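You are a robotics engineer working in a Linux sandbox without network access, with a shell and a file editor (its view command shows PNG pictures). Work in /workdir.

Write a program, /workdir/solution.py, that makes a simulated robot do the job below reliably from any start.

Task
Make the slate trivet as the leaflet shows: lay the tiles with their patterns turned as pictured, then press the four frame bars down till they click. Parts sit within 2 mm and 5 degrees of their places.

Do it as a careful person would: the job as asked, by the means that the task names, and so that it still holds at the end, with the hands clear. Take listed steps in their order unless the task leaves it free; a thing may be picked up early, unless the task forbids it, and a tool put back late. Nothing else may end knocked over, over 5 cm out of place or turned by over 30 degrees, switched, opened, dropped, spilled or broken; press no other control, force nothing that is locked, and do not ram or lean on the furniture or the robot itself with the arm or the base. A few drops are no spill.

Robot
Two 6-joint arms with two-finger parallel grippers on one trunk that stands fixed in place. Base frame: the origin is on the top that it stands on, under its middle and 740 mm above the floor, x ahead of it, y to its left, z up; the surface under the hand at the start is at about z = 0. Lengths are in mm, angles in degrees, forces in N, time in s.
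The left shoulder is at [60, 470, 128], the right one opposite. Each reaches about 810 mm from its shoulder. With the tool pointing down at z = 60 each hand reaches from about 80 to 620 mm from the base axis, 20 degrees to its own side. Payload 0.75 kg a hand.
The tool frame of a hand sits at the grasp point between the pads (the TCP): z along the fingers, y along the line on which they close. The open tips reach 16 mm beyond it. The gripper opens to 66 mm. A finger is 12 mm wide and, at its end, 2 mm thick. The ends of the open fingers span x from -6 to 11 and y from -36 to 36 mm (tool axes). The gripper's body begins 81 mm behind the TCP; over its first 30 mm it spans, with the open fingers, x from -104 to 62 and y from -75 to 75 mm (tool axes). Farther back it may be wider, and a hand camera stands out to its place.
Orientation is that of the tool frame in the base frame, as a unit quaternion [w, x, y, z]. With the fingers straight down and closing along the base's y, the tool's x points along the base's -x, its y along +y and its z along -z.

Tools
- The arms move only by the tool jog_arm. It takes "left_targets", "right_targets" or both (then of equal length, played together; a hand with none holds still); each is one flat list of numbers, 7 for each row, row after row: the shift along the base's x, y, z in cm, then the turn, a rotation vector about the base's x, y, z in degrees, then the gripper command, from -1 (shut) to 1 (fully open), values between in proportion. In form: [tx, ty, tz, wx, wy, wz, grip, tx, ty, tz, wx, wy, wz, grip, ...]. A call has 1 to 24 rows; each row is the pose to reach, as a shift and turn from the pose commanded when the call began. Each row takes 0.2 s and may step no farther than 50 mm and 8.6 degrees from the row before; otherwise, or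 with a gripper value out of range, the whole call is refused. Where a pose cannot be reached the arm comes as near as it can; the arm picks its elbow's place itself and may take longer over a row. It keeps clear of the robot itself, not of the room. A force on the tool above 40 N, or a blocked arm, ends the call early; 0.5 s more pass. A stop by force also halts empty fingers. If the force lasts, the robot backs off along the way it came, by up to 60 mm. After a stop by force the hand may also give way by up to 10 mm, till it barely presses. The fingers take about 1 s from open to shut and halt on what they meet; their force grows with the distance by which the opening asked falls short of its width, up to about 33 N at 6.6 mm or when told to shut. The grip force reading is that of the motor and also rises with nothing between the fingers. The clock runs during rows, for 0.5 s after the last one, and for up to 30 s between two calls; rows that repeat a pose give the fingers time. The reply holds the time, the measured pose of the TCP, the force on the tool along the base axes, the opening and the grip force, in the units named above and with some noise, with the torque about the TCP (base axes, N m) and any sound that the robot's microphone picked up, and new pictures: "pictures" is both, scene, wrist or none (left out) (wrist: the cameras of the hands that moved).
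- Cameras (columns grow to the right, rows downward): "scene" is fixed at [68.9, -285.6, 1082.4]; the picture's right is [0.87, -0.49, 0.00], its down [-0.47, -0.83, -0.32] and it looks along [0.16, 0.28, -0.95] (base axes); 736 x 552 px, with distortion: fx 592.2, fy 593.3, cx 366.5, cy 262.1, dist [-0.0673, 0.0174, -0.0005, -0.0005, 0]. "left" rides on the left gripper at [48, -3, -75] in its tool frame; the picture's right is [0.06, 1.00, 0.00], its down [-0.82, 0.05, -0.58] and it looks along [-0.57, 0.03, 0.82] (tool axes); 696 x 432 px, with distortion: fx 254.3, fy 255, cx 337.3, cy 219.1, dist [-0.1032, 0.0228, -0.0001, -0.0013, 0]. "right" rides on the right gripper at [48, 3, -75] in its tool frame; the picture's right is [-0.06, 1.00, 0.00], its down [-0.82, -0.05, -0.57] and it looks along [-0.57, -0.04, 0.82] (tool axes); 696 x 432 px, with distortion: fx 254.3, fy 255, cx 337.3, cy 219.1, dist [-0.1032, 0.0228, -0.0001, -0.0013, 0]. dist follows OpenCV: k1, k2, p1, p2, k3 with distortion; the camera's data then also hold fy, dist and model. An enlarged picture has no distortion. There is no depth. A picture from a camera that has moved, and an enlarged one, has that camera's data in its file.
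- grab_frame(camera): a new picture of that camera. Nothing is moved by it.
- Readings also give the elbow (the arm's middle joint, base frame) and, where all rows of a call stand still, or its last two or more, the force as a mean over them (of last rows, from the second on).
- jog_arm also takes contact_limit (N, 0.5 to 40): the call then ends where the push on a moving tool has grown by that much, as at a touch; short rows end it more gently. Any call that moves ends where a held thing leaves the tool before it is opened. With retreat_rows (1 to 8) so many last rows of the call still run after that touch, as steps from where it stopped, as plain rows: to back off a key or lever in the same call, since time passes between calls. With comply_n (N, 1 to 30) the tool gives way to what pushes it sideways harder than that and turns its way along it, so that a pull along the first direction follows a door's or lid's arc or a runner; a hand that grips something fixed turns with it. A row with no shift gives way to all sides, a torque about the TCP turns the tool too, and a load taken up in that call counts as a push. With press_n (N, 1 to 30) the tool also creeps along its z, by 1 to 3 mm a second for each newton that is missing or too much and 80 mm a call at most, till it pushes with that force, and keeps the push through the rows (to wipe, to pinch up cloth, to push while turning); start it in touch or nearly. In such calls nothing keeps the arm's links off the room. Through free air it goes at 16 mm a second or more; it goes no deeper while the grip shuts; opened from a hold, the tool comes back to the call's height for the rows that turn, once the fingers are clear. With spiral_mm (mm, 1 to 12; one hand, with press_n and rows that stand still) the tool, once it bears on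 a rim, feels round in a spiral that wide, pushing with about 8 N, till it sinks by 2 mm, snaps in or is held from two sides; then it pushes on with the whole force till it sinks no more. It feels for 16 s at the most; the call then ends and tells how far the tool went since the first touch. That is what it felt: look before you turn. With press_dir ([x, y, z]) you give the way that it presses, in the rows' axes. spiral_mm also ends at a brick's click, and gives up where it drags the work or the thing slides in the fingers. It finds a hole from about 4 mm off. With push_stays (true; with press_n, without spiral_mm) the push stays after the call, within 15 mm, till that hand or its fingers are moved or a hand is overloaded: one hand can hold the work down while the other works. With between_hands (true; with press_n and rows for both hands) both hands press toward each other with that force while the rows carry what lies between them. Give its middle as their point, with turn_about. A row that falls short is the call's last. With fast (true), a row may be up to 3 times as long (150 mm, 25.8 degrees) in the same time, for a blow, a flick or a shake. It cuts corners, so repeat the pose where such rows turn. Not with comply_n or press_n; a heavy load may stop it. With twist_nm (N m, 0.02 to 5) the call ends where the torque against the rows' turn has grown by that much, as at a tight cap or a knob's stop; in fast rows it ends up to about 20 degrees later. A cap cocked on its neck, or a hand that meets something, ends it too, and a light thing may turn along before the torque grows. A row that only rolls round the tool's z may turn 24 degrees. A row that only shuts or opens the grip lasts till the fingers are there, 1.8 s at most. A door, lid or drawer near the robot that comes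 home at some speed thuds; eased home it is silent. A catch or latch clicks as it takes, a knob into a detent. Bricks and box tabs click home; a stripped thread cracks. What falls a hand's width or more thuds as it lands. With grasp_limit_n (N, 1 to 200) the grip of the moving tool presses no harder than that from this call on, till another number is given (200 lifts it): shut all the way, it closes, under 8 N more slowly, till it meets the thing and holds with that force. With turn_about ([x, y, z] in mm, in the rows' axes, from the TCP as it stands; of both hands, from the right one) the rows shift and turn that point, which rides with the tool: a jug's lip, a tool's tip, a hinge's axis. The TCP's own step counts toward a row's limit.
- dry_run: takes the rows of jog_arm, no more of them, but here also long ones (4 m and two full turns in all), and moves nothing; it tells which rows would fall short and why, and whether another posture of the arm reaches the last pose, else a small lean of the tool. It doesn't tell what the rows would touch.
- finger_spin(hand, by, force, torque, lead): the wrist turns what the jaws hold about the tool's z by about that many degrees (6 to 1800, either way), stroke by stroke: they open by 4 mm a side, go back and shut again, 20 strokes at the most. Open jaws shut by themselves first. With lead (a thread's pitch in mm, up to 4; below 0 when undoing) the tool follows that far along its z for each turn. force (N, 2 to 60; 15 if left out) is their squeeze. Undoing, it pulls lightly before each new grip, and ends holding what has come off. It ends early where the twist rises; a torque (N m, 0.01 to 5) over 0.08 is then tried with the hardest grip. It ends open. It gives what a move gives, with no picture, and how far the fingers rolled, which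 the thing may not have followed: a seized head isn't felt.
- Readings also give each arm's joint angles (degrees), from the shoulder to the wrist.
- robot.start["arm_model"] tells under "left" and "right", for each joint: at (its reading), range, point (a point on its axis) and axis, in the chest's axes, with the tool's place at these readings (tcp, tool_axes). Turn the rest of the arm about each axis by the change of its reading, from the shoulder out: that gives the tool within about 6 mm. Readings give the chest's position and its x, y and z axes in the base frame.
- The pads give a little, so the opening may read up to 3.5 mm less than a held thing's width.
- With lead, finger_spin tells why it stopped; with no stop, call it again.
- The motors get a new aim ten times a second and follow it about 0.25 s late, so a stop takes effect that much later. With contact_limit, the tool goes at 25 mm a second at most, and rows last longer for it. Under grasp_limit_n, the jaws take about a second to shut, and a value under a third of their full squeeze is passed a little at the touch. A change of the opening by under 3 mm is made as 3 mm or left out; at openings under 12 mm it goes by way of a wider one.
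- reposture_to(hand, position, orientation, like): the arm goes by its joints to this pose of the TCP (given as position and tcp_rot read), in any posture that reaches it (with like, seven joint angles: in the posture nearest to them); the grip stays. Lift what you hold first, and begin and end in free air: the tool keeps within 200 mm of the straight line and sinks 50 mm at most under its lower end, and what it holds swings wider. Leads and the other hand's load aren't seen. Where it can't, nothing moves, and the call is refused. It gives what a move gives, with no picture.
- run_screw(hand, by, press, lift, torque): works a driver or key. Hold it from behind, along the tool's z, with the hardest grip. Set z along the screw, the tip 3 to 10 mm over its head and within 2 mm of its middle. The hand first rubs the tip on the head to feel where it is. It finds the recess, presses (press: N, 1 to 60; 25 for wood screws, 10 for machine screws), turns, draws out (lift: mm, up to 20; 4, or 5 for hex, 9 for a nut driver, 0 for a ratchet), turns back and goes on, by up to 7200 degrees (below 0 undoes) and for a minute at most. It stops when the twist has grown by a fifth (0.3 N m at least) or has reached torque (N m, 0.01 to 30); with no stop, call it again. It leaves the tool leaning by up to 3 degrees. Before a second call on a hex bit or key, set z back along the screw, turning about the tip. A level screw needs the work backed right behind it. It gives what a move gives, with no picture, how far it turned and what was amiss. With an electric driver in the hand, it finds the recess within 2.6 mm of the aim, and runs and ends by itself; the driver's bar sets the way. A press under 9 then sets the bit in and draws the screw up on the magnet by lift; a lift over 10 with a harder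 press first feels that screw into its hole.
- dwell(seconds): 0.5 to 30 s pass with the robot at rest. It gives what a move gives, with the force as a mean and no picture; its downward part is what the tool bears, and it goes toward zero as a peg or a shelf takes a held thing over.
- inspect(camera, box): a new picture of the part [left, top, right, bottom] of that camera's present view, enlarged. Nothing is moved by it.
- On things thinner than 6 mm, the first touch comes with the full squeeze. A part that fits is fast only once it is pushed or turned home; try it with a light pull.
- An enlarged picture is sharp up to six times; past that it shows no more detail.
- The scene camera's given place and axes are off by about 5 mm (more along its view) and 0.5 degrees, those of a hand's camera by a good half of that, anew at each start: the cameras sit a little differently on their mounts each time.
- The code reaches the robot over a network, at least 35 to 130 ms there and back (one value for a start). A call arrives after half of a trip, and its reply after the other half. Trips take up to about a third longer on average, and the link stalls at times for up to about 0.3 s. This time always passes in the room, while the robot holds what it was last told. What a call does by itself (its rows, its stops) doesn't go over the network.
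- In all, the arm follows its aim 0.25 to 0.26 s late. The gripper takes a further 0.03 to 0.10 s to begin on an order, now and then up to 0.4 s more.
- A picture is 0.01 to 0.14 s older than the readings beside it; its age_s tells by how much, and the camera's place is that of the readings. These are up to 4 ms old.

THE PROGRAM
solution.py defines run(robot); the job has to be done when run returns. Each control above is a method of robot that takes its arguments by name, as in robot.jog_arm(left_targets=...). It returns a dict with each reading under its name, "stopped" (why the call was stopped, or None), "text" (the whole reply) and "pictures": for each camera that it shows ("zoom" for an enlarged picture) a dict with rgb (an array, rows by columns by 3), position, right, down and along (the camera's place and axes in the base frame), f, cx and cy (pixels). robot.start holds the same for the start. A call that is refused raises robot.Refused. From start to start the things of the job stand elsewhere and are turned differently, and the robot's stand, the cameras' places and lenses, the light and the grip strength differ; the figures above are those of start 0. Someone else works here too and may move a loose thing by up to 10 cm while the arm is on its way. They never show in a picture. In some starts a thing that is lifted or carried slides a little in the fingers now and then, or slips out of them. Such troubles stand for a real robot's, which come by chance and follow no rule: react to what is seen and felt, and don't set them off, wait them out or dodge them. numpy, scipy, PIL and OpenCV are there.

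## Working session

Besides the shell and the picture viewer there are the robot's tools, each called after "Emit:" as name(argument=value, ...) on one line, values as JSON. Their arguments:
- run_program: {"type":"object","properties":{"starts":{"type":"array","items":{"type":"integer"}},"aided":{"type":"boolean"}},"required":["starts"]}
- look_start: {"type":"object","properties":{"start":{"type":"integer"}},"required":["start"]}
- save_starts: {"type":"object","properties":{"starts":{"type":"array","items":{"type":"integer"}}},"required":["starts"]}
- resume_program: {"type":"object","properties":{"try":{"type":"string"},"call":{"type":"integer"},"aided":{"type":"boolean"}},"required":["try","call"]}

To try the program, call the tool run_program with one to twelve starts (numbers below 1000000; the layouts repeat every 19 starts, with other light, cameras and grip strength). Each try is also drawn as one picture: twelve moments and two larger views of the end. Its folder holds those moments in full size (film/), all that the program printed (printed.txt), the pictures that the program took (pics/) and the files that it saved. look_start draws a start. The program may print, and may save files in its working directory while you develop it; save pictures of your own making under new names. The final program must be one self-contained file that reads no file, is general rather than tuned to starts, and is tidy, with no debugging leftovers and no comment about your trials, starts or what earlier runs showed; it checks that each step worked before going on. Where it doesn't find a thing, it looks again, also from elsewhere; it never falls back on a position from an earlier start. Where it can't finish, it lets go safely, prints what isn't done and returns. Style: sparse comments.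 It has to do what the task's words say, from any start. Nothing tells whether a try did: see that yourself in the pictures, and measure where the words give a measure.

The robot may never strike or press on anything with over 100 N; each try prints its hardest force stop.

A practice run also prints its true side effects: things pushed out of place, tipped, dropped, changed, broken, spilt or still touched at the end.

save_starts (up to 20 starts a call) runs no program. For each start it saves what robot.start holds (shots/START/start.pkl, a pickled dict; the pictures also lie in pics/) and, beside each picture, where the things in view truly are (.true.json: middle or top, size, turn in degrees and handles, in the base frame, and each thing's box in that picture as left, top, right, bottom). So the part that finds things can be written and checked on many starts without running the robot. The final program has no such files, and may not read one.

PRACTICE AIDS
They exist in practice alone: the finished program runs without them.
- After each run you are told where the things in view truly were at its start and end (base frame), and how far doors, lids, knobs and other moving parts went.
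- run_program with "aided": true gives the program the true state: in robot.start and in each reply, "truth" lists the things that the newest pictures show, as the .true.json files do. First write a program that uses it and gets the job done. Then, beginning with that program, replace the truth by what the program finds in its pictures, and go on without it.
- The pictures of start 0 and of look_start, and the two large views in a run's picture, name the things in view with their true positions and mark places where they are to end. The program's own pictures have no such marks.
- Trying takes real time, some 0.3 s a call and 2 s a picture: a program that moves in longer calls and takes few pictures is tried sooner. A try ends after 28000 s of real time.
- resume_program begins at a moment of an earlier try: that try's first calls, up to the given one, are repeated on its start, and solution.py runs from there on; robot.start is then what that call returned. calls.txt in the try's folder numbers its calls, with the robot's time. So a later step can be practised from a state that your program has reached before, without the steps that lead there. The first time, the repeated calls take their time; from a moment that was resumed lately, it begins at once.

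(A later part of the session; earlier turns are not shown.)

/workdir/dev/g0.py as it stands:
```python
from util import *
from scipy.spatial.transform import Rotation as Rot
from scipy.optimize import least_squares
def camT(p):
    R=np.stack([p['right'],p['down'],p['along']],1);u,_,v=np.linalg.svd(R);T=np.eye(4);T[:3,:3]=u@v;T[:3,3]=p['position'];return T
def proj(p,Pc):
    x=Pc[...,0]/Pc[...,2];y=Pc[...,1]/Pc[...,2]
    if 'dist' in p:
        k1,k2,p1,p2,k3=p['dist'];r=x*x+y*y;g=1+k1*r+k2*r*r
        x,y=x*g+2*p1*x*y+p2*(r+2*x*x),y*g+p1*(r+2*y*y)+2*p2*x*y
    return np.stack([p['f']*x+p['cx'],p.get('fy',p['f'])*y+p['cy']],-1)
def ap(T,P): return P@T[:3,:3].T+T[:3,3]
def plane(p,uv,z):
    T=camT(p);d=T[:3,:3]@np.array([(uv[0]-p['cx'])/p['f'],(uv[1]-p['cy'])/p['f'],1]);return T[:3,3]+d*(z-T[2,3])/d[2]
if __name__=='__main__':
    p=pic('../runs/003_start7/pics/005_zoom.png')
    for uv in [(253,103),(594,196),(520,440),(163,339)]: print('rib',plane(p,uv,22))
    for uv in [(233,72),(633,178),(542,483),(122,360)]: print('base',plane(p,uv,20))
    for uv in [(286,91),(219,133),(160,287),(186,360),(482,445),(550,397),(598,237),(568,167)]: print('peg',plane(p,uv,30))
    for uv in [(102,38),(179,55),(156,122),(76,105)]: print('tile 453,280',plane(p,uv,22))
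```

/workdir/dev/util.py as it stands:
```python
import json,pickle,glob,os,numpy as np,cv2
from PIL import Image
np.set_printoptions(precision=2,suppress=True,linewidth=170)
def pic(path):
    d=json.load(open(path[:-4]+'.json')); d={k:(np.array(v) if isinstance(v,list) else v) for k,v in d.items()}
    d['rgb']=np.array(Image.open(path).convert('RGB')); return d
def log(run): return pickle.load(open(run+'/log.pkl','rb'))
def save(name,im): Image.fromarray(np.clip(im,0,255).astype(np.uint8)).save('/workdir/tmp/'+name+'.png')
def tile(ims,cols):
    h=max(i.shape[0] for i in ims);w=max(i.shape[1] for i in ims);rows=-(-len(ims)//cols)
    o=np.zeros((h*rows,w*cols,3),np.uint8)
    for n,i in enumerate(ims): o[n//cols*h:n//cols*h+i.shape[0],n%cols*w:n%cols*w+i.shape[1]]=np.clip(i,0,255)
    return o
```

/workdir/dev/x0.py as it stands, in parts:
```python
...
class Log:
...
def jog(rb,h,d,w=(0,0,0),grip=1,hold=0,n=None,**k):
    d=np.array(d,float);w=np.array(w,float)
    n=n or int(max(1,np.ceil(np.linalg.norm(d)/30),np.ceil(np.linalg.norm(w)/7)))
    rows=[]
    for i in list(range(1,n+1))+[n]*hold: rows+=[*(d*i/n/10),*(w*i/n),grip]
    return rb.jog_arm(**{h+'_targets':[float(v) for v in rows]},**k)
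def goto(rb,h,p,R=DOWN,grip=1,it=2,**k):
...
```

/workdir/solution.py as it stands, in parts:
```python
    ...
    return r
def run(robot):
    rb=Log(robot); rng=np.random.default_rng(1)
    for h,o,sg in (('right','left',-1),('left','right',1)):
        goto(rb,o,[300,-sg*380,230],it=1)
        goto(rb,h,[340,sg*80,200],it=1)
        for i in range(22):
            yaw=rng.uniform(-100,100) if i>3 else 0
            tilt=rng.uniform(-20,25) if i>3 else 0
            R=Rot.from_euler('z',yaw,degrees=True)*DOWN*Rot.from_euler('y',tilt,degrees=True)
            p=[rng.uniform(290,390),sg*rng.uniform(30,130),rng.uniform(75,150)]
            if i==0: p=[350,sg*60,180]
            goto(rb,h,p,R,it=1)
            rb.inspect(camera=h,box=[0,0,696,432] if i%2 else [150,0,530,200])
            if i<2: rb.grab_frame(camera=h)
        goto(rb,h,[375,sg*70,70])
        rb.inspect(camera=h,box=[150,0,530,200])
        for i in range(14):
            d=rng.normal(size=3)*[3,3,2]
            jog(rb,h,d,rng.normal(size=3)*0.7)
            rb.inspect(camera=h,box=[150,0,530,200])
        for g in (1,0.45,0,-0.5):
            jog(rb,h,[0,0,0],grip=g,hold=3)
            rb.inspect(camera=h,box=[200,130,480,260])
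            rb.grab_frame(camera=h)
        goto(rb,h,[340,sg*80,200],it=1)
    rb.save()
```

Emit:
run_program(starts=[10])

```text
start 10: the program crashed; ended at 105 s after 111 calls; force stops 0; side effects: none; picture: runs/005_start10/film.png
truly, at the start (base frame, mm): corner tile middle [358.0, 163.0, 17.0], turned 84.0 degrees; rust tile middle [293.0, 262.0, 17.0], turned -93.0 degrees; rust tile middle [293.0, -402.0, 5.0], turned -53.0 degrees; corner tile middle [366.0, -193.0, 17.0], turned 88.0 degrees; gray tile middle [219.0, 319.0, 17.0], turned -4.0 degrees; half sun tile middle [509.0, -349.0, 13.0], turned -102.0 degrees; half sun tile middle [293.0, 180.0, 17.0], turned -89.0 degrees; gray tile middle [293.0, -180.0, 17.0], turned -93.0 degrees; corner tile middle [414.0, -259.0, 17.0], turned -179.0 degrees; rust tile middle [453.0, 180.0, 17.0], turned -88.0 degrees; rust tile middle [320.0, -267.0, 17.0], turned 89.0 degrees; corner tile middle [368.0, 291.0, 17.0], turned 44.0 degrees; long frame bar middle [223.0, 140.0, 18.0], turned -90.0 degrees; long frame bar middle [203.0, -114.0, 18.0], turned 69.0 degrees; short frame bar middle [475.0, 377.0, 16.0], turned 155.0 degrees; short frame bar middle [375.0, -335.0, 18.0], turned -90.0 degrees
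truly, at the end (base frame, mm): corner tile middle [366.0, 216.0, 17.0], turned 84.0 degrees; rust tile middle [293.0, 262.0, 17.0], turned -93.0 degrees; rust tile middle [293.0, -402.0, 5.0], turned -53.0 degrees; corner tile middle [366.0, -193.0, 17.0], turned 88.0 degrees; gray tile middle [219.0, 319.0, 17.0], turned -4.0 degrees; half sun tile middle [509.0, -349.0, 13.0], turned -102.0 degrees; half sun tile middle [293.0, 180.0, 17.0], turned -89.0 degrees; gray tile middle [293.0, -180.0, 17.0], turned -93.0 degrees; corner tile middle [414.0, -259.0, 17.0], turned -179.0 degrees; rust tile middle [453.0, 180.0, 17.0], turned -88.0 degrees; rust tile middle [320.0, -267.0, 17.0], turned 89.0 degrees; corner tile middle [368.0, 291.0, 17.0], turned 44.0 degrees; long frame bar middle [223.0, 140.0, 18.0], turned -90.0 degrees; long frame bar middle [203.0, -114.0, 18.0], turned 69.0 degrees; short frame bar middle [475.0, 377.0, 16.0], turned 155.0 degrees; short frame bar middle [375.0, -335.0, 18.0], turned -90.0 degrees
Traceback (most recent call last):
  File "solution.py", line 43, in run
    goto(rb,h,p,R,it=1)
    ~~~~^^^^^^^^^^^^^^^
  File "solution.py", line 30, in goto
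    r=jog(rb,h,np.array(p)-p0,(R*R0.inv()).as_rotvec(degrees=True),grip,hold=1,**(k if i==it-1 else {}))
  File "solution.py", line 26, in jog
    return rb.jog_arm(**{h+'_targets':[float(v) for v in rows]},**k)
           ~~~~~~~~~~^^^^^^^^^^^^^^^^^^^^^^^^^^^^^^^^^^^^^^^^^^^^^^^
  File "solution.py", line 13, in g
    r=f(**k); s.log.append((n,k,s.strip(r)))
Refused: targets must be a list of 7 to 168 entries
```

```bash
cd /workdir/dev; ls ../runs; python3 -c "
from util import *
fs=sorted(glob.glob('../runs/005_start10/pics/*.png'))
print([os.path.basename(f) for f in fs[:14]],len(fs))
save('a',tile([cv2.resize(pic(f)['rgb'],None,fx=.66,fy=.66,interpolation=cv2.INTER_AREA) for f in fs[3:15]],3))
"
```

```text
002_start1
003_start7
004_start7
005_start10
['000_left.png', '000_right.png', '000_scene.png', '005_zoom.png', '006_right.png', '008_zoom.png', '009_right.png', '011_zoom.png', '013_zoom.png', '016_zoom.png', '018_zoom.png', '020_zoom.png', '023_zoom.png', '025_zoom.png'] 59
```

View /workdir/tmp/a.png

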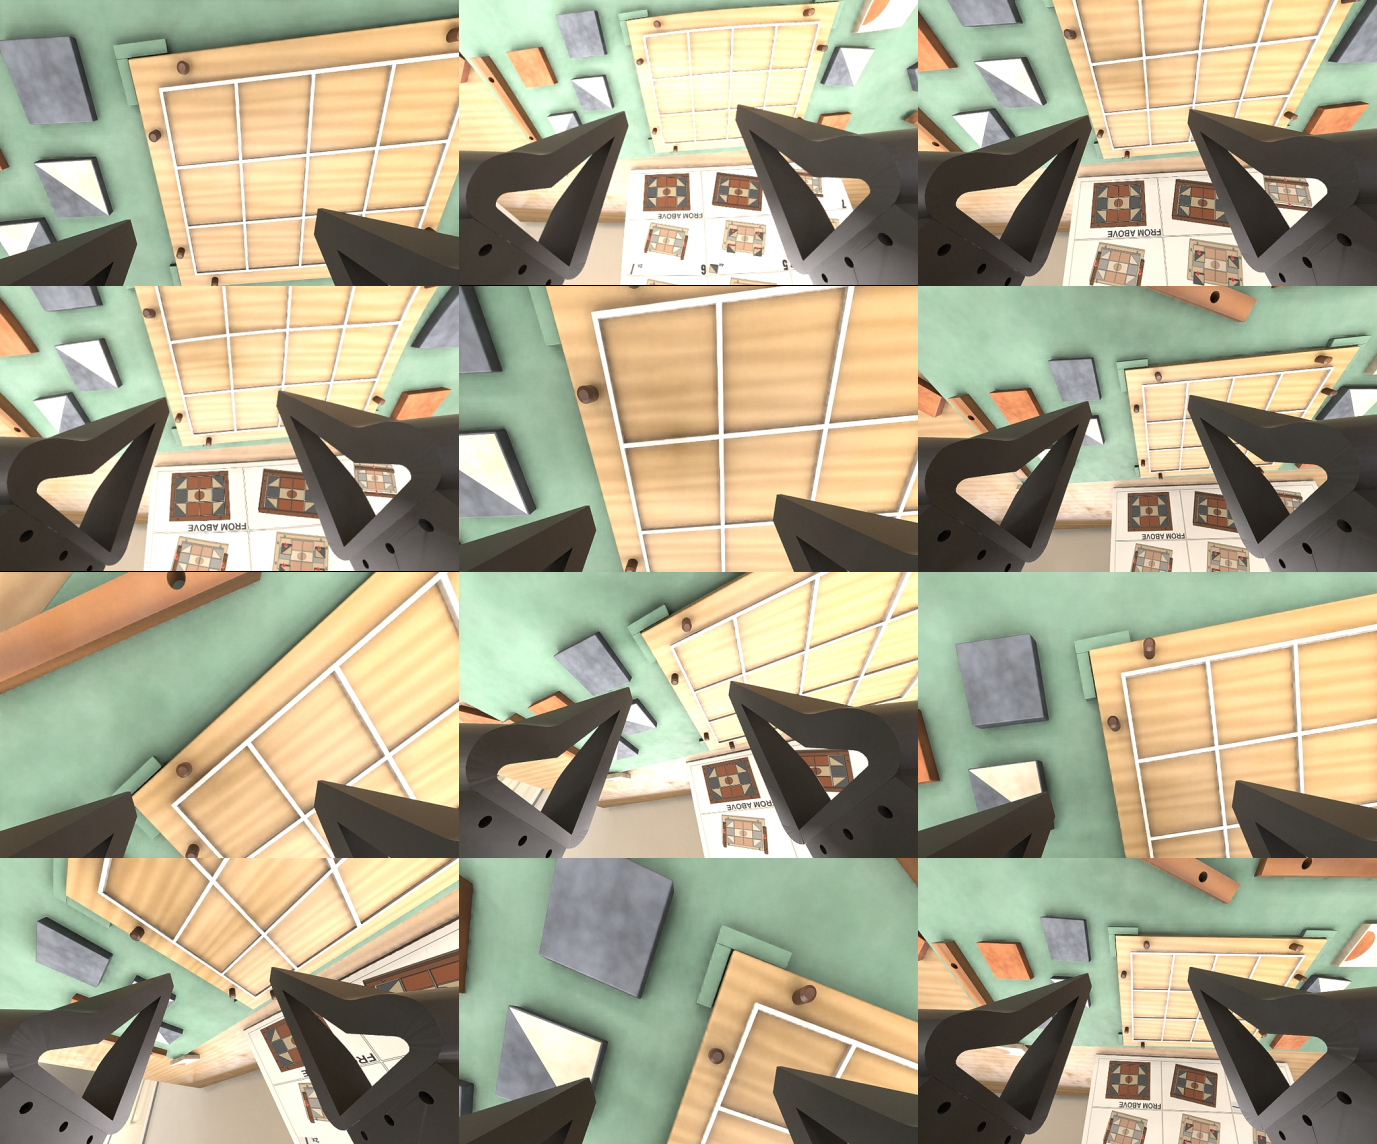

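```bash
cd /workdir; python3 - <<'E'
s=open('dev/x0.py').read()
s=s.replace("""    rows=[]
    for i in list(range(1,n+1))+[n]*hold""","""    if n+hold>24:
        jog(rb,h,d/2,w/2,grip); return jog(rb,h,d/2,w/2,grip,hold,**k)
    rows=[]
    for i in list(range(1,n+1))+[n]*hold""")
open('dev/x0.py','w').write(s)
t=open('solution.py').read()
t=t[t.index('def run(robot)'):].replace("def run(robot):\n    rb=Log(robot); rng","def run(robot):\n    rb=Log(robot)\n    try: main(rb)\n    finally: rb.save()\ndef main(rb):\n    rng").replace("yaw=rng.uniform(-100,100)","yaw=rng.uniform(-85,85)")
open('solution.py','w').write(s+t)
E
```

```text
(no output)
```

Emit:
run_program(starts=[10], aided=true)

```text
start 10: the program ran to its end; ended at 183 s after 184 calls; force stops 0; side effects: none; picture: runs/006_start10/film.png
truly, at the start (base frame, mm): corner tile middle [358.0, 163.0, 17.0], turned 84.0 degrees; rust tile middle [293.0, 262.0, 17.0], turned -93.0 degrees; rust tile middle [293.0, -402.0, 5.0], turned -53.0 degrees; corner tile middle [366.0, -193.0, 17.0], turned 88.0 degrees; gray tile middle [219.0, 319.0, 17.0], turned -4.0 degrees; half sun tile middle [509.0, -349.0, 13.0], turned -102.0 degrees; half sun tile middle [293.0, 180.0, 17.0], turned -89.0 degrees; gray tile middle [293.0, -180.0, 17.0], turned -93.0 degrees; corner tile middle [414.0, -259.0, 17.0], turned -179.0 degrees; rust tile middle [453.0, 180.0, 17.0], turned -88.0 degrees; rust tile middle [320.0, -267.0, 17.0], turned 89.0 degrees; corner tile middle [368.0, 291.0, 17.0], turned 44.0 degrees; long frame bar middle [223.0, 140.0, 18.0], turned -90.0 degrees; long frame bar middle [203.0, -114.0, 18.0], turned 69.0 degrees; short frame bar middle [475.0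, 377.0, 16.0], turned 155.0 degrees; short frame bar middle [375.0, -335.0, 18.0], turned -90.0 degrees
truly, at the end (base frame, mm): corner tile middle [358.0, 163.0, 17.0], turned 84.0 degrees; rust tile middle [293.0, 262.0, 17.0], turned -93.0 degrees; rust tile middle [293.0, -402.0, 5.0], turned -53.0 degrees; corner tile middle [366.0, -193.0, 17.0], turned 88.0 degrees; gray tile middle [219.0, 319.0, 17.0], turned -4.0 degrees; half sun tile middle [509.0, -349.0, 13.0], turned -102.0 degrees; half sun tile middle [293.0, 180.0, 17.0], turned -89.0 degrees; gray tile middle [293.0, -180.0, 17.0], turned -93.0 degrees; corner tile middle [414.0, -259.0, 17.0], turned -179.0 degrees; rust tile middle [453.0, 180.0, 17.0], turned -88.0 degrees; rust tile middle [320.0, -267.0, 17.0], turned 89.0 degrees; corner tile middle [368.0, 291.0, 17.0], turned 44.0 degrees; long frame bar middle [223.0, 140.0, 18.0], turned -90.0 degrees; long frame bar middle [203.0, -114.0, 18.0], turned 69.0 degrees; short frame bar middle [475.0, 377.0, 16.0], turned 155.0 degrees; short frame bar middle [375.0, -335.0, 18.0], turned -90.0 degrees
```

```bash
cd /workdir/dev; cat > g1.py <<'E'
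from g0 import *
G=dict(pitch=52.,rw=2.2,rh=2.5,L=245.,W=191.,pr=3.2,ph=10.,lx=87.5,ly=86.,sx=50.,sy=113.5)
def pose6(d):
    T=np.eye(4);T[:3,:3]=Rot.from_rotvec(d[:3]).as_matrix();T[:3,3]=d[3:];return T
def model(G,eye):
    P=[];D=[];K=[]
    def add(p,d,k): P.append(p);D.append(d);K.append(k)
    p=G['pitch']
    for ax,(n,m) in enumerate(((3,4),(4,3))):
        for i in range(n+1):
            for j in range(m):
                for u in np.arange(-18,19,9):
                    for s in(-1,1):
                        q=np.zeros(3);q[ax]=(i-n/2)*p+s*G['rw']/2;q[1-ax]=(j-(m-1)/2)*p+u
                        q[2]=0 if (eye[ax]-(i-n/2)*52-s*1.1)*s>0 else G['rh']
                        add(q,np.eye(3)[1-ax],0)
        h=(G['W']/2,G['L']/2)
        for s in(-1,1):
            for u in np.arange(-(63,90)[1-ax],(64,91)[1-ax],9):
                q=np.zeros(3);q[ax]=s*h[ax];q[1-ax]=u;add(q,np.eye(3)[1-ax],1 if (eye[ax]-s*(95,122)[ax])*s<0 else 3)
    for a in(-1,1):
        for b in(-1,1):
            for c in([a*G['lx'],b*G['ly']],[a*G['sx'],b*G['sy']]):
                v=eye[:2]-c;r=np.linalg.norm(v);v/=r;t=np.array([-v[1],v[0]])
                for s in(-1,1):
                    for z in(2.5,5.5): add(np.r_[c+s*G['pr']*t,z],np.eye(3)[2],2 if r>45 else 3)
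    return np.array(P),np.array(D),np.array(K)
def fmask(p,Pc,w=66):
    x=Pc[:,0]/Pc[:,2]*254.3;y=Pc[:,1]/Pc[:,2]*254.3
    return (y<-75)
def meas(p,T,P,D,K,reach):
    half=np.where(K==2,1.,3.5)[:,None]
    c=proj(p,ap(T,P));t=(proj(p,ap(T,P+half*D))-proj(p,ap(T,P-half*D)))/2
    n=np.stack([-t[:,1],t[:,0]],1);n/=np.linalg.norm(n,axis=1)[:,None]+1e-9
    s=np.arange(-reach-1,reach+1.01,.5);u=np.linspace(-1,1,7)
    pts=(c[:,None,None]+u[None,:,None,None]*t[:,None,None]+s[None,None,:,None]*n[:,None,None]).astype(np.float32)
    pr=cv2.remap(p['im'],pts[...,0].reshape(len(P),-1),pts[...,1].reshape(len(P),-1),cv2.INTER_LINEAR).reshape(len(P),7,len(s),3).mean(1)
    g=np.linalg.norm(pr[:,2:]-pr[:,:-2],axis=2);s=s[1:-1]
    i=np.clip(g.argmax(1),1,len(s)-2);r=np.arange(len(P));a,b,cc=g[r,i-1],g[r,i],g[r,i+1]
    off=s[i]+.25*(a-cc)/np.minimum(a-2*b+cc,-1e-6)
    H,W=p['rgb'].shape[:2]
    ok=(c[:,0]>8)&(c[:,0]<W-8)&(c[:,1]>8)&(c[:,1]<H-8)&(ap(T,P)[:,2]>20)&fmask(p,ap(T,P))&(K<3)
    return c+off[:,None]*n,n,ok&(b>6)&(abs(off)<reach),ok
def prep(p):
    p['im']=cv2.GaussianBlur(p['rgb'].astype(np.float32),(0,0),.7)
def coarse(p,T,G):
    a=p['rgb'].astype(np.float32);b=a[...,2];r=np.maximum(cv2.GaussianBlur(b,(0,0),2)-cv2.GaussianBlur(b,(0,0),7),0);r=cv2.GaussianBlur(np.minimum(r,20),(0,0),3)
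    P,D,K=model(G,np.linalg.inv(T)[:3,3]);P=P[K==0][::3];best=(-1,)
    eye=np.linalg.inv(T)[:3,3];ctr=np.r_[eye[:2],0]
    for yaw in np.radians(np.arange(-8,8.1,1.5)):
        for dz in(-6,0,6):
            Q=(P-ctr)@Rot.from_rotvec([0,0,yaw]).as_matrix().T+ctr
            d=np.array([[x,y,dz] for x in np.arange(-22,23,2) for y in np.arange(-22,23,2)])
            Pc=ap(T,Q[None]+d[:,None]);uv=proj(p,Pc).astype(np.float32);ok=fmask(p,Pc.reshape(-1,3)).reshape(uv.shape[:2])
            sc=(cv2.remap(r,uv[...,0],uv[...,1],cv2.INTER_LINEAR)*ok).sum(1);i=sc.argmax()
            if sc[i]>best[0]:
                M=pose6(np.r_[0,0,yaw,0,0,0]);M[:3,3]=ctr-M[:3,:3]@ctr+d[i];best=(sc[i],T@M)
    return best[1]
def refine(p,T,G,reaches=(14,10,7,5,3,2,2)):
    for reach in reaches:
        P,D,K=model(G,np.linalg.inv(T)[:3,3]);m,n,ok,vis=meas(p,T,P,D,K,reach)
        f=lambda d:((proj(p,ap(T@pose6(d),P[ok]))-m[ok])*n[ok]).sum(1)
        r=least_squares(lambda d:np.r_[f(d),d*[3,3,3,.03,.03,.03]],np.zeros(6),loss='cauchy',f_scale=reach/4,x_scale=[.01]*3+[1]*3);T=T@pose6(r.x)
    res=r.fun[:-6]
    return T,dict(m=m,n=n,ok=ok,vis=vis,res=res,eye=np.linalg.inv(T)[:3,3],good=(abs(res)<1).sum()/max(1,vis.sum()))
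def draw(p,T,G):
    P,D,K=model(G,np.linalg.inv(T)[:3,3]);a=p['rgb'].copy();Pc=ap(T,P)
    for uv in proj(p,Pc)[Pc[:,2]>20]:
        if abs(uv).max()<2000: cv2.circle(a,(int(uv[0]*16),int(uv[1]*16)),16,(255,0,0),-1,cv2.LINE_AA,4)
    return a
if __name__=='__main__':
    run='../runs/006_start10';L=log(run);B=pose6([0,0,0,375,0,20]);out=[]
    for i,(n,k,r) in enumerate(L):
        if 'left_position' in r: last=r
        if n!='inspect' or k['box'][1]>0: continue
        p=pic(glob.glob(f'{run}/pics/{i+1:03d}_zoom.png')[0]);prep(p)
        T0=np.linalg.inv(camT(p))@B;T,q=refine(p,coarse(p,T0,G),G)
        E=B@np.linalg.inv(T)@np.linalg.inv(camT(p));h=k['camera'];tcp=np.array(last[h+'_position'])
        print(i,h,tcp,Rot.from_matrix(E[:3,:3]).as_rotvec(degrees=True),ap(E,tcp)-tcp,q['vis'].sum(),round(q['good'],2),np.median(abs(q['res'])).round(2))
        del p['im'];out.append((i,h,p,T,q,last))
    pickle.dump(out,open('../tmp/fit10.pkl','wb'))
E
time python3 g1.py
```

```text
4 right [350.5 -62.2 175.8] [-1.28 -0.57 -2.21] [-3.64  4.16  3.3 ] 190 0.45 0.24
7 right [385.8 -60.6 111.3] [-1.46 -0.44 -2.3 ] [-4.59  3.27  1.88] 153 0.68 0.15
10 right [372.3 -70.9 102.1] [-1.5  -1.07 -2.4 ] [-2.87  1.12 -2.08] 94 0.62 0.21
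12 right [ 292.8 -106.4  121.2] [  0.46 -26.19  -0.77] [-21.41  -2.05 -13.79] 103 0.28 0.58Traceback (most recent call last):
  File "/workdir/dev/g1.py", line 76, in <module>
    p=pic(glob.glob(f'{run}/pics/{i+1:03d}_zoom.png')[0]);prep(p)
          ~~~~~~~~~~~~~~~~~~~~~~~~~~~~~~~~~~~~~~~~~~~^^^
IndexError: list index out of range

real	0m2.024s
user	0m1.734s
sys	0m0.238s
```

```bash
cd /workdir/dev; ls ../runs/006_start10/pics/*.png | xargs -n1 basename | tr '\n' ' '; python3 -c "
from util import *
print([(i,n,list(r['pictures'])) for i,(n,k,r) in enumerate(log('../runs/006_start10'))][:30])"; head -20 ../runs/006_start10/calls.txt
```

```text
000_left.png 000_right.png 000_scene.png 005_zoom.png 006_right.png 008_zoom.png 009_right.png 011_zoom.png 013_zoom.png 016_zoom.png 018_zoom.png 020_zoom.png 023_zoom.png 025_zoom.png 027_zoom.png 030_zoom.png 032_zoom.png 035_zoom.png 037_zoom.png 040_zoom.png 042_zoom.png 044_zoom.png 047_zoom.png 049_zoom.png 052_zoom.png 054_zoom.png 056_zoom.png 060_zoom.png 062_zoom.png 064_zoom.png 066_zoom.png 069_zoom.png 071_zoom.png 073_zoom.png 075_zoom.png 077_zoom.png 080_zoom.png 082_zoom.png 084_zoom.png 086_zoom.png 088_zoom.png 091_zoom.png 093_zoom.png 094_right.png 096_zoom.png 097_right.png 100_zoom.png 101_right.png 103_zoom.png 104_right.png 110_zoom.png 111_left.png 114_zoom.png 115_left.png 117_zoom.png 119_zoom.png 121_zoom.png 124_zoom.png 126_zoom.png 129_zoom.png 132_zoom.png 134_zoom.png 137_zoom.png 139_zoom.png 141_zoom.png 143_zoom.png 146_zoom.png 148_zoom.png 151_zoom.png 153_zoom.png 156_zoom.png 158_zoom.png 161_zoom.png 163_zoom.png 167_zoom.png 169_zoom.png 171_zoom.png 173_zoom.png 175_zoom.png 177_zoom.png 179_zoom.png 181_zoom.png 184_zoom.png 186_zoom.png 188_zoom.png 190_zoom.png 192_zoom.png 194_zoom.png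 196_zoom.png 198_zoom.png 199_left.png 202_zoom.png 203_left.png 205_zoom.png 206_left.png 208_zoom.png 209_left.png [(0, 'start', ['scene', 'right', 'left']), (1, 'jog_arm', []), (2, 'jog_arm', []), (3, 'jog_arm', []), (4, 'inspect', ['zoom']), (5, 'grab_frame', ['right']), (6, 'jog_arm', []), (7, 'inspect', ['zoom']), (8, 'grab_frame', ['right']), (9, 'jog_arm', []), (10, 'inspect', ['zoom']), (11, 'jog_arm', []), (12, 'inspect', ['zoom']), (13, 'jog_arm', []), (14, 'inspect', ['zoom']), (15, 'jog_arm', []), (16, 'inspect', ['zoom']), (17, 'jog_arm', []), (18, 'inspect', ['zoom']), (19, 'jog_arm', []), (20, 'inspect', ['zoom']), (21, 'jog_arm', []), (22, 'inspect', ['zoom']), (23, 'jog_arm', []), (24, 'inspect', ['zoom']), (25, 'jog_arm', []), (26, 'inspect', ['zoom']), (27, 'jog_arm', []), (28, 'inspect', ['zoom']), (29, 'jog_arm', [])]
1 2.5 s jog_arm
2 4.1 s jog_arm
3 5.4 s jog_arm
4 5.5 s inspect
5 5.7 s grab_frame
6 7.2 s jog_arm
7 7.3 s inspect
8 7.5 s grab_frame
9 8.5 s jog_arm
10 8.7 s inspect
11 10.2 s jog_arm
12 10.3 s inspect
13 12.2 s jog_arm
14 12.3 s inspect
15 14.0 s jog_arm
16 14.2 s inspect
17 16.2 s jog_arm
18 16.4 s inspect
19 18.9 s jog_arm
20 19.0 s inspect
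```

```bash
cd /workdir/dev; cat >> util.py <<'E'
def frames(run):
    L=log(run);g={}
    for f in sorted(glob.glob(run+'/pics/*.png')): g.setdefault(int(os.path.basename(f).split('_')[0]),[]).append(f)
    ks=sorted(g);out=[];j=0
    for i,(n,k,r) in enumerate(L):
        if 'left_position' in r: last=r
        if r['pictures']:
            out.append((i,n,k,last,{os.path.basename(f)[:-4].split('_')[1]:f for f in g[ks[j]]}));j+=1
    return out
E
python3 - <<'E'
s=open('g1.py').read()
s=s.replace("""    for i,(n,k,r) in enumerate(L):
        if 'left_position' in r: last=r
""","""    for i,n,k,last,fs in frames(run):
""").replace("glob.glob(f'{run}/pics/{i+1:03d}_zoom.png')[0]","fs['zoom']")
open('g1.py','w').write(s)
E
time python3 g1.py
```

```text
4 right [350.5 -62.2 175.8] [-1.28 -0.57 -2.21] [-3.64  4.16  3.3 ] 190 0.45 0.24
7 right [385.8 -60.6 111.3] [-1.46 -0.44 -2.3 ] [-4.59  3.27  1.88] 153 0.68 0.15
10 right [372.3 -70.9 102.1] [-1.5  -1.07 -2.4 ] [-2.87  1.12 -2.08] 94 0.62 0.21
12 right [ 292.8 -106.4  121.2] [  0.46 -26.19  -0.77] [-21.41  -2.05 -13.79] 103 0.28 0.58
14 right [318.3 -76.6  91. ] [-19.84  16.14   2.18] [43.88 26.87 12.97] 80 0.34 0.18
16 right [ 317.9 -102.4   87.7] [-0.32  3.41 -2.28] [-0.31 -1.45  4.34] 93 0.57 0.2
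18 right [ 387.2 -102.5  123.2] [-1.12 -2.21 -2.1 ] [-7.21 -0.81  1.24] 119 0.77 0.21
20 right [386.1 -82.4  75.8] [-0.41  0.2  -2.31] [-1.18 -0.26 -1.14] 100 0.61 0.29
22 right [ 350.  -122.5   85.7] [-10.79  30.24   2.42] [ 40.65  10.8  -17.28] 51 0.41 0.19
24 right [298.8 -91.5 131.3] [-3.35 49.36 -1.49] [107.79   4.88 -29.34] 111 0.29 0.13
26 right [371.4 -84.3 119.3] [-0.41  1.08 -2.18] [-2.43  0.39 -2.4 ] 107 0.85 0.39
28 right [372.8 -94.5 126. ] [-0.06 -0.92 -2.19] [-6.71  0.16 -2.13] 119 0.92 0.22
30 right [310.5 -41.3 148.1] [-7.13  1.49 -1.74] [ 0.38 16.07  8.51] 114 0.45 0.43
32 right [337.8 -55.9  75.4] [ 7.05  1.69 -4.5 ] [28.48 18.15 38.8 ] 107 0.2 0.17
34 right [372.2 -59.4  79.3] [-2.2  -2.11 -1.65] [-6.03  2.21 -2.25] 86 0.77 0.3
36 right [384.  -46.2 118. ] [ 0.17 -2.86 -2.54] [-7.89 -1.18  0.96] 152 0.74 0.21
38 right [348.2 -32.9 113.5] [-2.35 -0.89 -2.13] [-6.11  3.92 -4.26] 111 0.77 0.31
40 right [378.3 -96.8 106.2] [-0.13  3.96 -2.21] [ -3.46  16.79 -20.06] 48 0.4 0.07
42 right [374.9 -36.9 123.7] [-0.85  0.08 -2.1 ] [-4.66  2.05 -2.42] 157 0.77 0.45
44 right [321.2 -95.9  92.5] [-0.54  0.06 -2.12] [-1.93 -0.66 -0.42] 106 0.62 0.25
46 right [315.6 -75.4  82.6] [-0.11  1.41 -2.05] [14.23  0.28 -1.34] 73 0.38 0.25
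48 right [362.2 -96.  116.2] [ 0.09 -3.12 -2.28] [-9.28 -0.68 -1.85] 132 0.89 0.29
51 right [374.3 -69.6  69.6] [ 2.21  3.02 -1.69] [-1.97 -2.77 -2.69] 69 0.7 0.4
53 right [375.5 -67.3  69.5] [ 2.19  3.29 -1.65] [-1.78 -2.52 -2.87] 68 0.69 0.37
55 right [371.7 -62.6  71. ] [-1.73 -0.44 -2.18] [-4.19  0.64 -2.8 ] 75 0.63 0.39
57 right [373.4 -62.2  71. ] [ 3.48  1.44 -1.33] [-2.7  -5.38 -3.05] 75 0.6 0.38
59 right [376.5 -59.3  67.8] [ 2.13  1.13 -1.66] [-2.97 -4.36 -3.21] 72 0.6 0.39
61 right [374.6 -61.6  63.8] [-0.64  2.97 -2.22] [-1.66 -0.08 -5.17] 66 0.53 0.36
63 right [374.9 -62.7  62. ] [-0.57  3.53 -2.08] [-1.71 -0.34 -5.51] 66 0.61 0.5
65 right [373.3 -64.4  62.5] [-1.57 -0.38 -2.11] [-4.04  0.3  -3.44] 67 0.57 0.36
67 right [372.2 -62.6  65.7] [ 0.02 -0.01 -1.98] [-3.68 -0.56 -2.94] 69 0.57 0.27
69 right [368.2 -59.3  65.4] [-0.95  2.19 -2.08] [-2.01  0.09 -4.55] 78 0.53 0.66
71 right [371.3 -61.5  65.5] [-1.78 -0.46 -2.09] [-3.79  0.56 -3.14] 69 0.62 0.27
73 right [373.5 -63.4  65.8] [-1.82 -0.55 -2.1 ] [-3.86  0.89 -2.9 ] 69 0.62 0.3
75 right [373.  -64.7  63.4] [-1.84 -0.5  -2.15] [-4.1   0.5  -3.15] 67 0.61 0.37
77 right [373.  -70.7  56.5] [ 4.2   3.23 -0.06] [-1.57 -1.99 -1.97] 62 0.31 0.84
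79 right [378.  -70.6  68.1] [ 2.53  0.39 -1.79] [-3.57 -4.65 -4.31] 63 0.65 0.48
96 left [349.8  58.5 180.7] [ 6.08 -1.54 -2.26] [7.02 1.89 1.54] 171 0.57 0.33
99 left [326.  103.9  69.4] [17.33 30.22 -7.16] [ 43.15 -50.9    8.69] 91 0.36 0.25
102 left [335.1  69.  118.9] [ 3.46 -7.88 -3.05] [-4.08 10.43 -2.27] 93 0.59 0.59
104 left [302.1  52.6 116.7] [ 1.61 43.54 -4.38] [ 97.07  11.14 -30.46] 133 0.29 0.22
106 left [352.6 117.5 131.5] [ -5.78 -50.62  -3.8 ] [-99.28  -4.17  13.5 ] 93 0.25 0.15
108 left [366.2  54.9  81.7] [ 3.86  3.52 -3.31] [ 9.81 10.13 -1.37] 104 0.62 0.42
110 left [368.2  80.8 109.4] [ 4.33  1.3  -3.19] [ 2.91 13.51 -4.42] 112 0.66 0.23
112 left [357.4  87.6  90.1] [38.76  0.13 -2.54] [  1.62 -54.1  -25.96] 92 0.24 0.35
114 left [340.3  45.  135.1] [ 2.33 -0.48 -1.07] [ 0.51 14.03  2.63] 153 0.42 0.55
116 left [294.5  47.1  81.6] [13.55 11.72  1.87] [ 18.96 -56.23   5.74] 77 0.21 0.64
118 left [385.4 126.5 143.7] [15.89  7.45 -3.48] [ 24.03 -68.23  14.12] 131 0.4 0.24
120 left [387.2  34.9  82.6] [ 4.39 -1.21 -3.34] [ 1.95  8.56 -9.17] 131 0.71 0.21
122 left [349.1  53.6  85.8] [ 6.69  0.26 -2.51] [ 7.69  0.95 -2.24] 78 0.51 0.28
124 left [364.7  93.4 122. ] [ 5.44 -2.55 -3.15] [ 3.19  1.99 -4.46] 110 0.85 0.35
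126 left [357.5  49.3 110.7] [ 6.34 -1.95 -3.05] [ 1.97 -4.07 -6.51] 120 0.82 0.25
128 left [313.3  70.6 103.5] [ 4.16 -3.27 -3.71] [ -2.03 -17.93  -9.41] 123 0.36 0.19
130 left [288.3 112.7  88.2] [ 5.09  3.51 -2.64] [ 7.16 11.01  7.52] 46 0.5 0.59
132 left [379.3  48.7  73.8] [-10.26   4.77  10.95] [  2.84  -1.9  -15.89] 81 0.26 0.43
134 left [365.1  84.8  82.7] [ 6.34 -2.05 -3.47] [ 6.38  2.49 -3.51] 54 0.76 0.18
136 left [301.5  42.9 109.1] [ 5.62  0.02 -2.51] [ 1.51 10.29 -1.23] 117 0.56 0.44
138 left [352.4  33.5 142.9] [ 6.63 -2.5  -1.8 ] [-1.79 -5.37 -7.7 ] 108 0.81 0.24
140 left [354.8  99.2  81.4] [ 5.39 -0.34 -4.39] [  0.35 -40.74  -5.29] 113 0.57 0.34
143 left [374.9  69.5  70.7] [ 6.71 -1.09 -3.15] [ 5.09  4.83 -0.98] 61 0.7 0.36
145 left [375.9  66.8  67.3] [ 6.79 -1.35 -3.11] [ 5.11  4.73 -0.81] 57 0.63 0.46
147 left [378.2  67.   65.8] [ 6.52 -1.15 -3.24] [ 5.8   6.87 -4.59] 56 0.68 0.5
149 left [378.9  67.3  65.7] [ 6.4  -1.11 -3.14] [ 5.86  7.03 -4.41] 56 0.71 0.51
151 left [380.8  66.1  68.4] [ 3.85 -2.05 -3.4 ] [ 5.16  8.97 -2.44] 57 0.61 0.25
153 left [379.6  68.9  60.2] [ 7.17 -1.27 -3.27] [ 5.35  6.54 -4.9 ] 50 0.62 0.21
155 left [378.2  70.3  57.8] [ 7.19 -0.81 -3.22] [ 5.93  6.9  -4.82] 48 0.56 0.45
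157 left [376.4  70.4  53.1] [ 4.51 -1.54 -3.47] [2.12 6.8  0.06] 48 0.54 0.06
159 left [374.6  72.7  56.2] [ 6.98  4.09 -1.13] [ 6.04  7.72 -6.48] 43 0.37 0.24
161 left [375.3  73.5  56.8] [ 1.09 -4.61 -4.19] [-1.56  7.58  8.05] 54 0.54 0.18
163 left [373.2  74.4  55.1] [ 8.9   4.59 -0.75] [ 6.81  8.14 -9.17] 44 0.34 0.25
165 left [371.5  73.3  57.2] [ 7.01 -1.44 -3.36] [ 6.04  6.59 -3.64] 45 0.53 0.07
167 left [372.6  73.7  59.8] [ 7.01 -0.31 -2.91] [ 3.9   6.77 -4.72] 46 0.57 0.11
169 left [375.6  72.7  65.8] [ 7.03 -1.31 -3.19] [ 5.85  6.04 -3.48] 47 0.57 0.23
171 left [376.5  73.6  63.3] [ 7.06 -0.44 -2.99] [ 6.3   6.29 -4.83] 46 0.57 0.22
real	0m19.482s
user	0m15.813s
sys	0m0.866s
```

```bash
cd /workdir/dev; cat > g2.py <<'E'
from g1 import *
out=pickle.load(open('../tmp/fit10.pkl','rb'))
V=[[p,T] for i,h,p,T,q,l in out if i in(4,7,10,18,20,26,28,34,36,38,42,48,120,124,126,134,138)]
for v in V: prep(v[0])
keys=[k for k in G if k not in('pitch','ph')]
for it,reach in enumerate((8,6,4,3,2,2)):
    M=[]
    for v in V:
        p,T=v;eye=np.linalg.inv(T)[:3,3];P,D,K=model(G,eye);m,n,ok,vis=meas(p,T,P,D,K,reach)
        r0=((proj(p,ap(T,P))-m)*n).sum(1)[ok];J=[]
        for j in range(6):
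            d=np.zeros(6);d[j]=1e-4;J.append((((proj(p,ap(T@pose6(d),P))-m)*n).sum(1)[ok]-r0)/1e-4)
        JG=[]
        for k in keys:
            g=dict(G);g[k]+=1e-3;JG.append((((proj(p,ap(T,model(g,eye)[0]))-m)*n).sum(1)[ok]-r0)/1e-3)
        M.append((r0,np.array(J).T,np.array(JG).T,K[ok]))
    A=np.zeros((sum(len(m[0]) for m in M),6*len(V)+len(keys)));r=np.concatenate([m[0] for m in M]);K=np.concatenate([m[3] for m in M]);a=0
    for j,m in enumerate(M): A[a:a+len(m[0]),6*j:6*j+6]=m[1];A[a:a+len(m[0]),6*len(V):]=m[2];a+=len(m[0])
    x=np.zeros(A.shape[1])
    for _ in range(15):
        w=1/np.sqrt(1+((r+A@x)/(reach/3))**2);x=np.linalg.lstsq(A*w[:,None],-r*w,rcond=None)[0]
    for j,v in enumerate(V): v[1]=v[1]@pose6(x[6*j:6*j+6])
    for j,k in enumerate(keys): G[k]+=x[6*len(V)+j]
    print({k:round(float(v),2) for k,v in G.items()},len(r),[np.median(abs(r+A@x)[K==k]).round(2) for k in range(3)])
save('a',tile([draw(p,T,G) for p,T in V[:7:2]],2))
E
python3 g2.py
```

```text
{'pitch': 52.0, 'rw': 0.26, 'rh': 0.35, 'L': 244.79, 'W': 189.65, 'pr': 3.44, 'ph': 10.0, 'lx': 86.79, 'ly': 86.06, 'sx': 49.34, 'sy': 113.92} 1940 [np.float64(0.63), np.float64(0.37), np.float64(0.45)]
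{'pitch': 52.0, 'rw': -0.1, 'rh': 0.43, 'L': 245.17, 'W': 189.17, 'pr': 3.46, 'ph': 10.0, 'lx': 87.18, 'ly': 86.88, 'sx': 49.27, 'sy': 114.45} 2047 [np.float64(0.4), np.float64(0.38), np.float64(0.34)]
{'pitch': 52.0, 'rw': -0.06, 'rh': 0.27, 'L': 245.12, 'W': 188.82, 'pr': 3.48, 'ph': 10.0, 'lx': 87.28, 'ly': 87.19, 'sx': 49.19, 'sy': 114.58} 2022 [np.float64(0.27), np.float64(0.41), np.float64(0.39)]
{'pitch': 52.0, 'rw': -0.04, 'rh': 0.16, 'L': 245.18, 'W': 188.56, 'pr': 3.48, 'ph': 10.0, 'lx': 87.27, 'ly': 87.26, 'sx': 49.1, 'sy': 114.48} 1998 [np.float64(0.17), np.float64(0.37), np.float64(0.39)]
{'pitch': 52.0, 'rw': -0.02, 'rh': 0.08, 'L': 245.25, 'W': 188.52, 'pr': 3.48, 'ph': 10.0, 'lx': 87.2, 'ly': 87.23, 'sx': 49.08, 'sy': 114.48} 1939 [np.float64(0.1), np.float64(0.3), np.float64(0.35)]
{'pitch': 52.0, 'rw': -0.02, 'rh': 0.08, 'L': 245.27, 'W': 188.52, 'pr': 3.49, 'ph': 10.0, 'lx': 87.22, 'ly': 87.22, 'sx': 49.09, 'sy': 114.48} 1924 [np.float64(0.1), np.float64(0.3), np.float64(0.32)]
```

View /workdir/tmp/a.png

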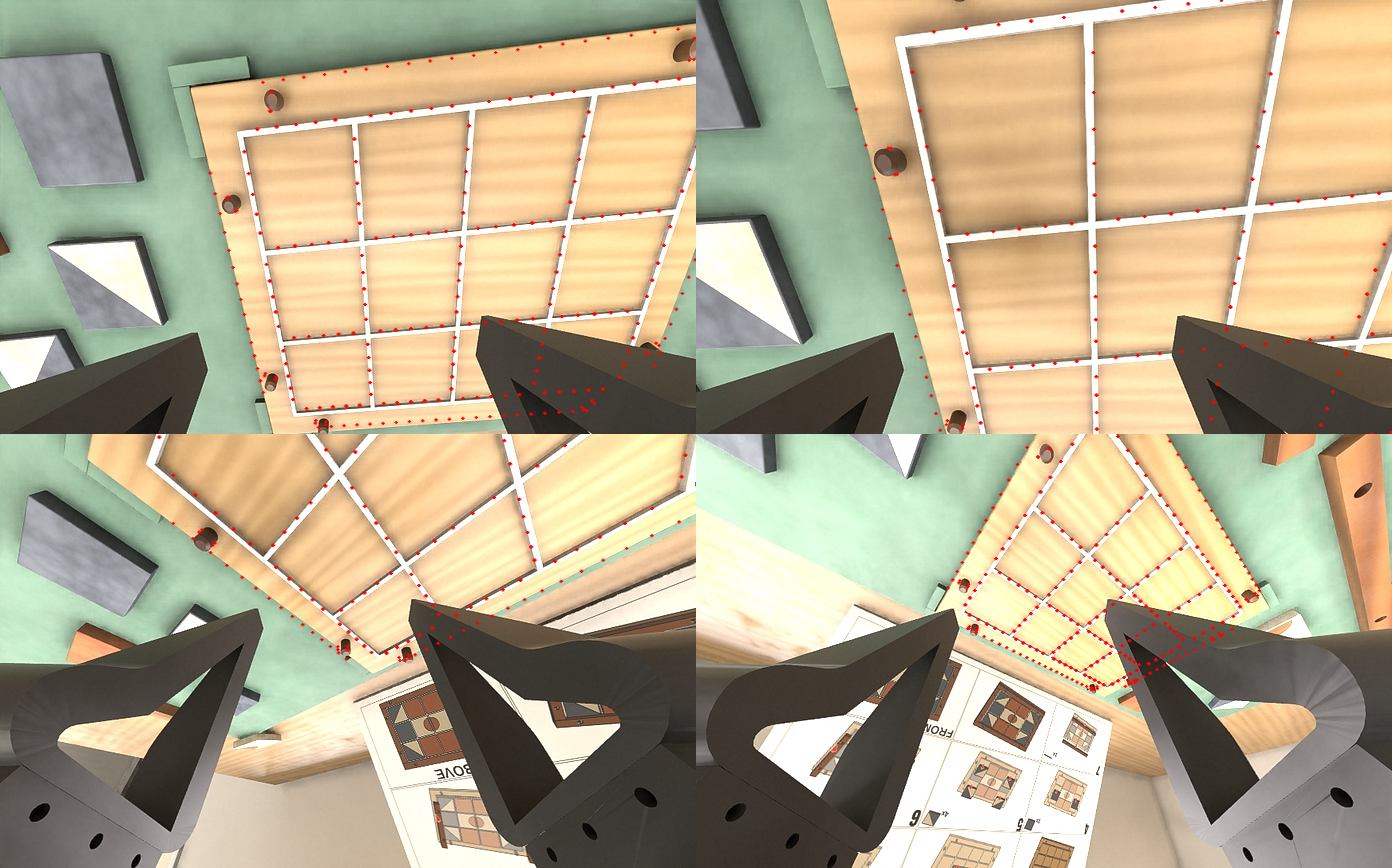

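```bash
cd /workdir/dev; cat > f1.py <<'E'
from g1 import *
def tcpT(s,h):
    q=s[h+'_tcp_rot'];T=np.eye(4);T[:3,:3]=Rot.from_quat([*q[1:],q[0]]).as_matrix();T[:3,3]=s[h+'_position'];return T
ims=[]
for i,n,k,last,fs in frames('../runs/006_start10'):
    if n=='inspect' and k['box'][1]>0:
        h=k['camera'];p=pic(fs['zoom']);a=p['rgb'];m=(cv2.GaussianBlur(a,(0,0),1).max(2)<120).astype(np.uint8)
        cs=sorted(cv2.findContours(m,cv2.RETR_EXTERNAL,cv2.CHAIN_APPROX_NONE)[0],key=cv2.contourArea)[-2:]
        M=np.linalg.inv(tcpT(last,h))@camT(p)
        print(i,h,last[h+'_grip_width'],p['f'],p['cx'],p['cy'],M[:3,3])
        for c in cs: print('    ',cv2.approxPolyDP(c,2.0,True)[:,0].tolist())
        ims.append(a)
save('a',tile(ims[:4],2))
E
python3 f1.py
```

```text
81 right 65.9 605.0 339.8 277.3 [ 48.38   3.33 -75.3 ]
     [[131, 155], [122, 155], [0, 194], [0, 317], [6, 315], [0, 323], [0, 433], [70, 431], [146, 209]]
     [[546, 131], [537, 189], [630, 418], [638, 433], [695, 433], [695, 160]]
84 right 48.1 605.0 339.8 277.3 [ 48.49   3.24 -75.29]
     [[186, 153], [176, 153], [0, 213], [0, 388], [45, 349], [0, 410], [0, 433], [135, 433], [197, 208]]
     [[487, 135], [482, 191], [564, 433], [695, 433], [695, 381], [689, 375], [691, 373], [695, 376], [695, 183], [506, 136]]
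87 right 33.0 605.0 339.8 277.3 [ 48.39   3.32 -75.4 ]
     [[232, 150], [218, 150], [191, 163], [0, 233], [0, 433], [190, 433], [209, 345], [216, 330], [216, 314], [230, 251], [234, 246], [234, 234], [241, 205]]
     [[440, 137], [437, 194], [505, 433], [668, 433], [657, 418], [658, 414], [695, 422], [695, 206], [460, 139]]
90 right 17.0 605.0 339.8 277.3 [ 48.49   3.33 -75.4 ]
     [[281, 147], [271, 148], [0, 261], [0, 286], [16, 287], [0, 288], [0, 433], [249, 433], [288, 202]]
     [[389, 141], [390, 197], [442, 433], [695, 433], [695, 254], [593, 263], [575, 261], [695, 248], [695, 239], [399, 140]]
173 left 65.9 605.0 339.8 277.3 [ 49.31  -2.27 -73.88]
     [[110, 111], [100, 110], [0, 127], [0, 433], [5, 433], [17, 404], [24, 397], [26, 407], [43, 405], [54, 400], [60, 402], [74, 399], [34, 401], [24, 392], [87, 245], [98, 229], [99, 218], [120, 172]]
     [[540, 132], [525, 193], [578, 346], [573, 360], [575, 369], [589, 391], [592, 387], [609, 433], [695, 433], [695, 326], [664, 290], [667, 288], [695, 308], [695, 172]]
176 left 48.1 605.0 339.8 277.3 [ 49.37  -2.12 -73.89]
     [[170, 113], [161, 111], [155, 115], [0, 145], [0, 301], [9, 297], [0, 307], [0, 433], [82, 433], [92, 404], [98, 396], [102, 377], [177, 176]]
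     [[482, 131], [472, 191], [504, 309], [501, 311], [489, 302], [483, 332], [510, 331], [539, 433], [695, 433], [695, 418], [623, 323], [626, 322], [695, 383], [695, 191], [541, 145], [517, 135], [512, 137], [494, 131]]
179 left 33.0 605.0 339.8 277.3 [ 48.91  -2.11 -74.08]
     [[218, 116], [166, 124], [150, 130], [0, 163], [0, 433], [146, 433], [207, 228], [213, 222], [221, 221], [212, 219], [223, 177]]
     [[435, 128], [426, 185], [447, 279], [443, 290], [458, 326], [481, 433], [641, 433], [628, 410], [695, 418], [695, 210], [513, 149], [499, 147], [444, 128]]
182 left 16.0 605.0 339.8 277.3 [ 49.12  -2.06 -73.77]
     [[275, 119], [266, 118], [0, 191], [0, 420], [15, 403], [23, 402], [30, 407], [39, 401], [65, 399], [63, 409], [45, 433], [217, 433], [226, 391], [235, 385], [230, 382], [231, 369], [262, 234], [268, 221], [276, 177]]
     [[380, 126], [375, 176], [378, 208], [370, 211], [376, 212], [381, 218], [403, 360], [401, 368], [387, 370], [401, 371], [406, 377], [414, 433], [570, 433], [559, 416], [561, 414], [609, 422], [621, 433], [695, 433], [695, 234], [688, 235], [420, 136], [388, 125]]
```

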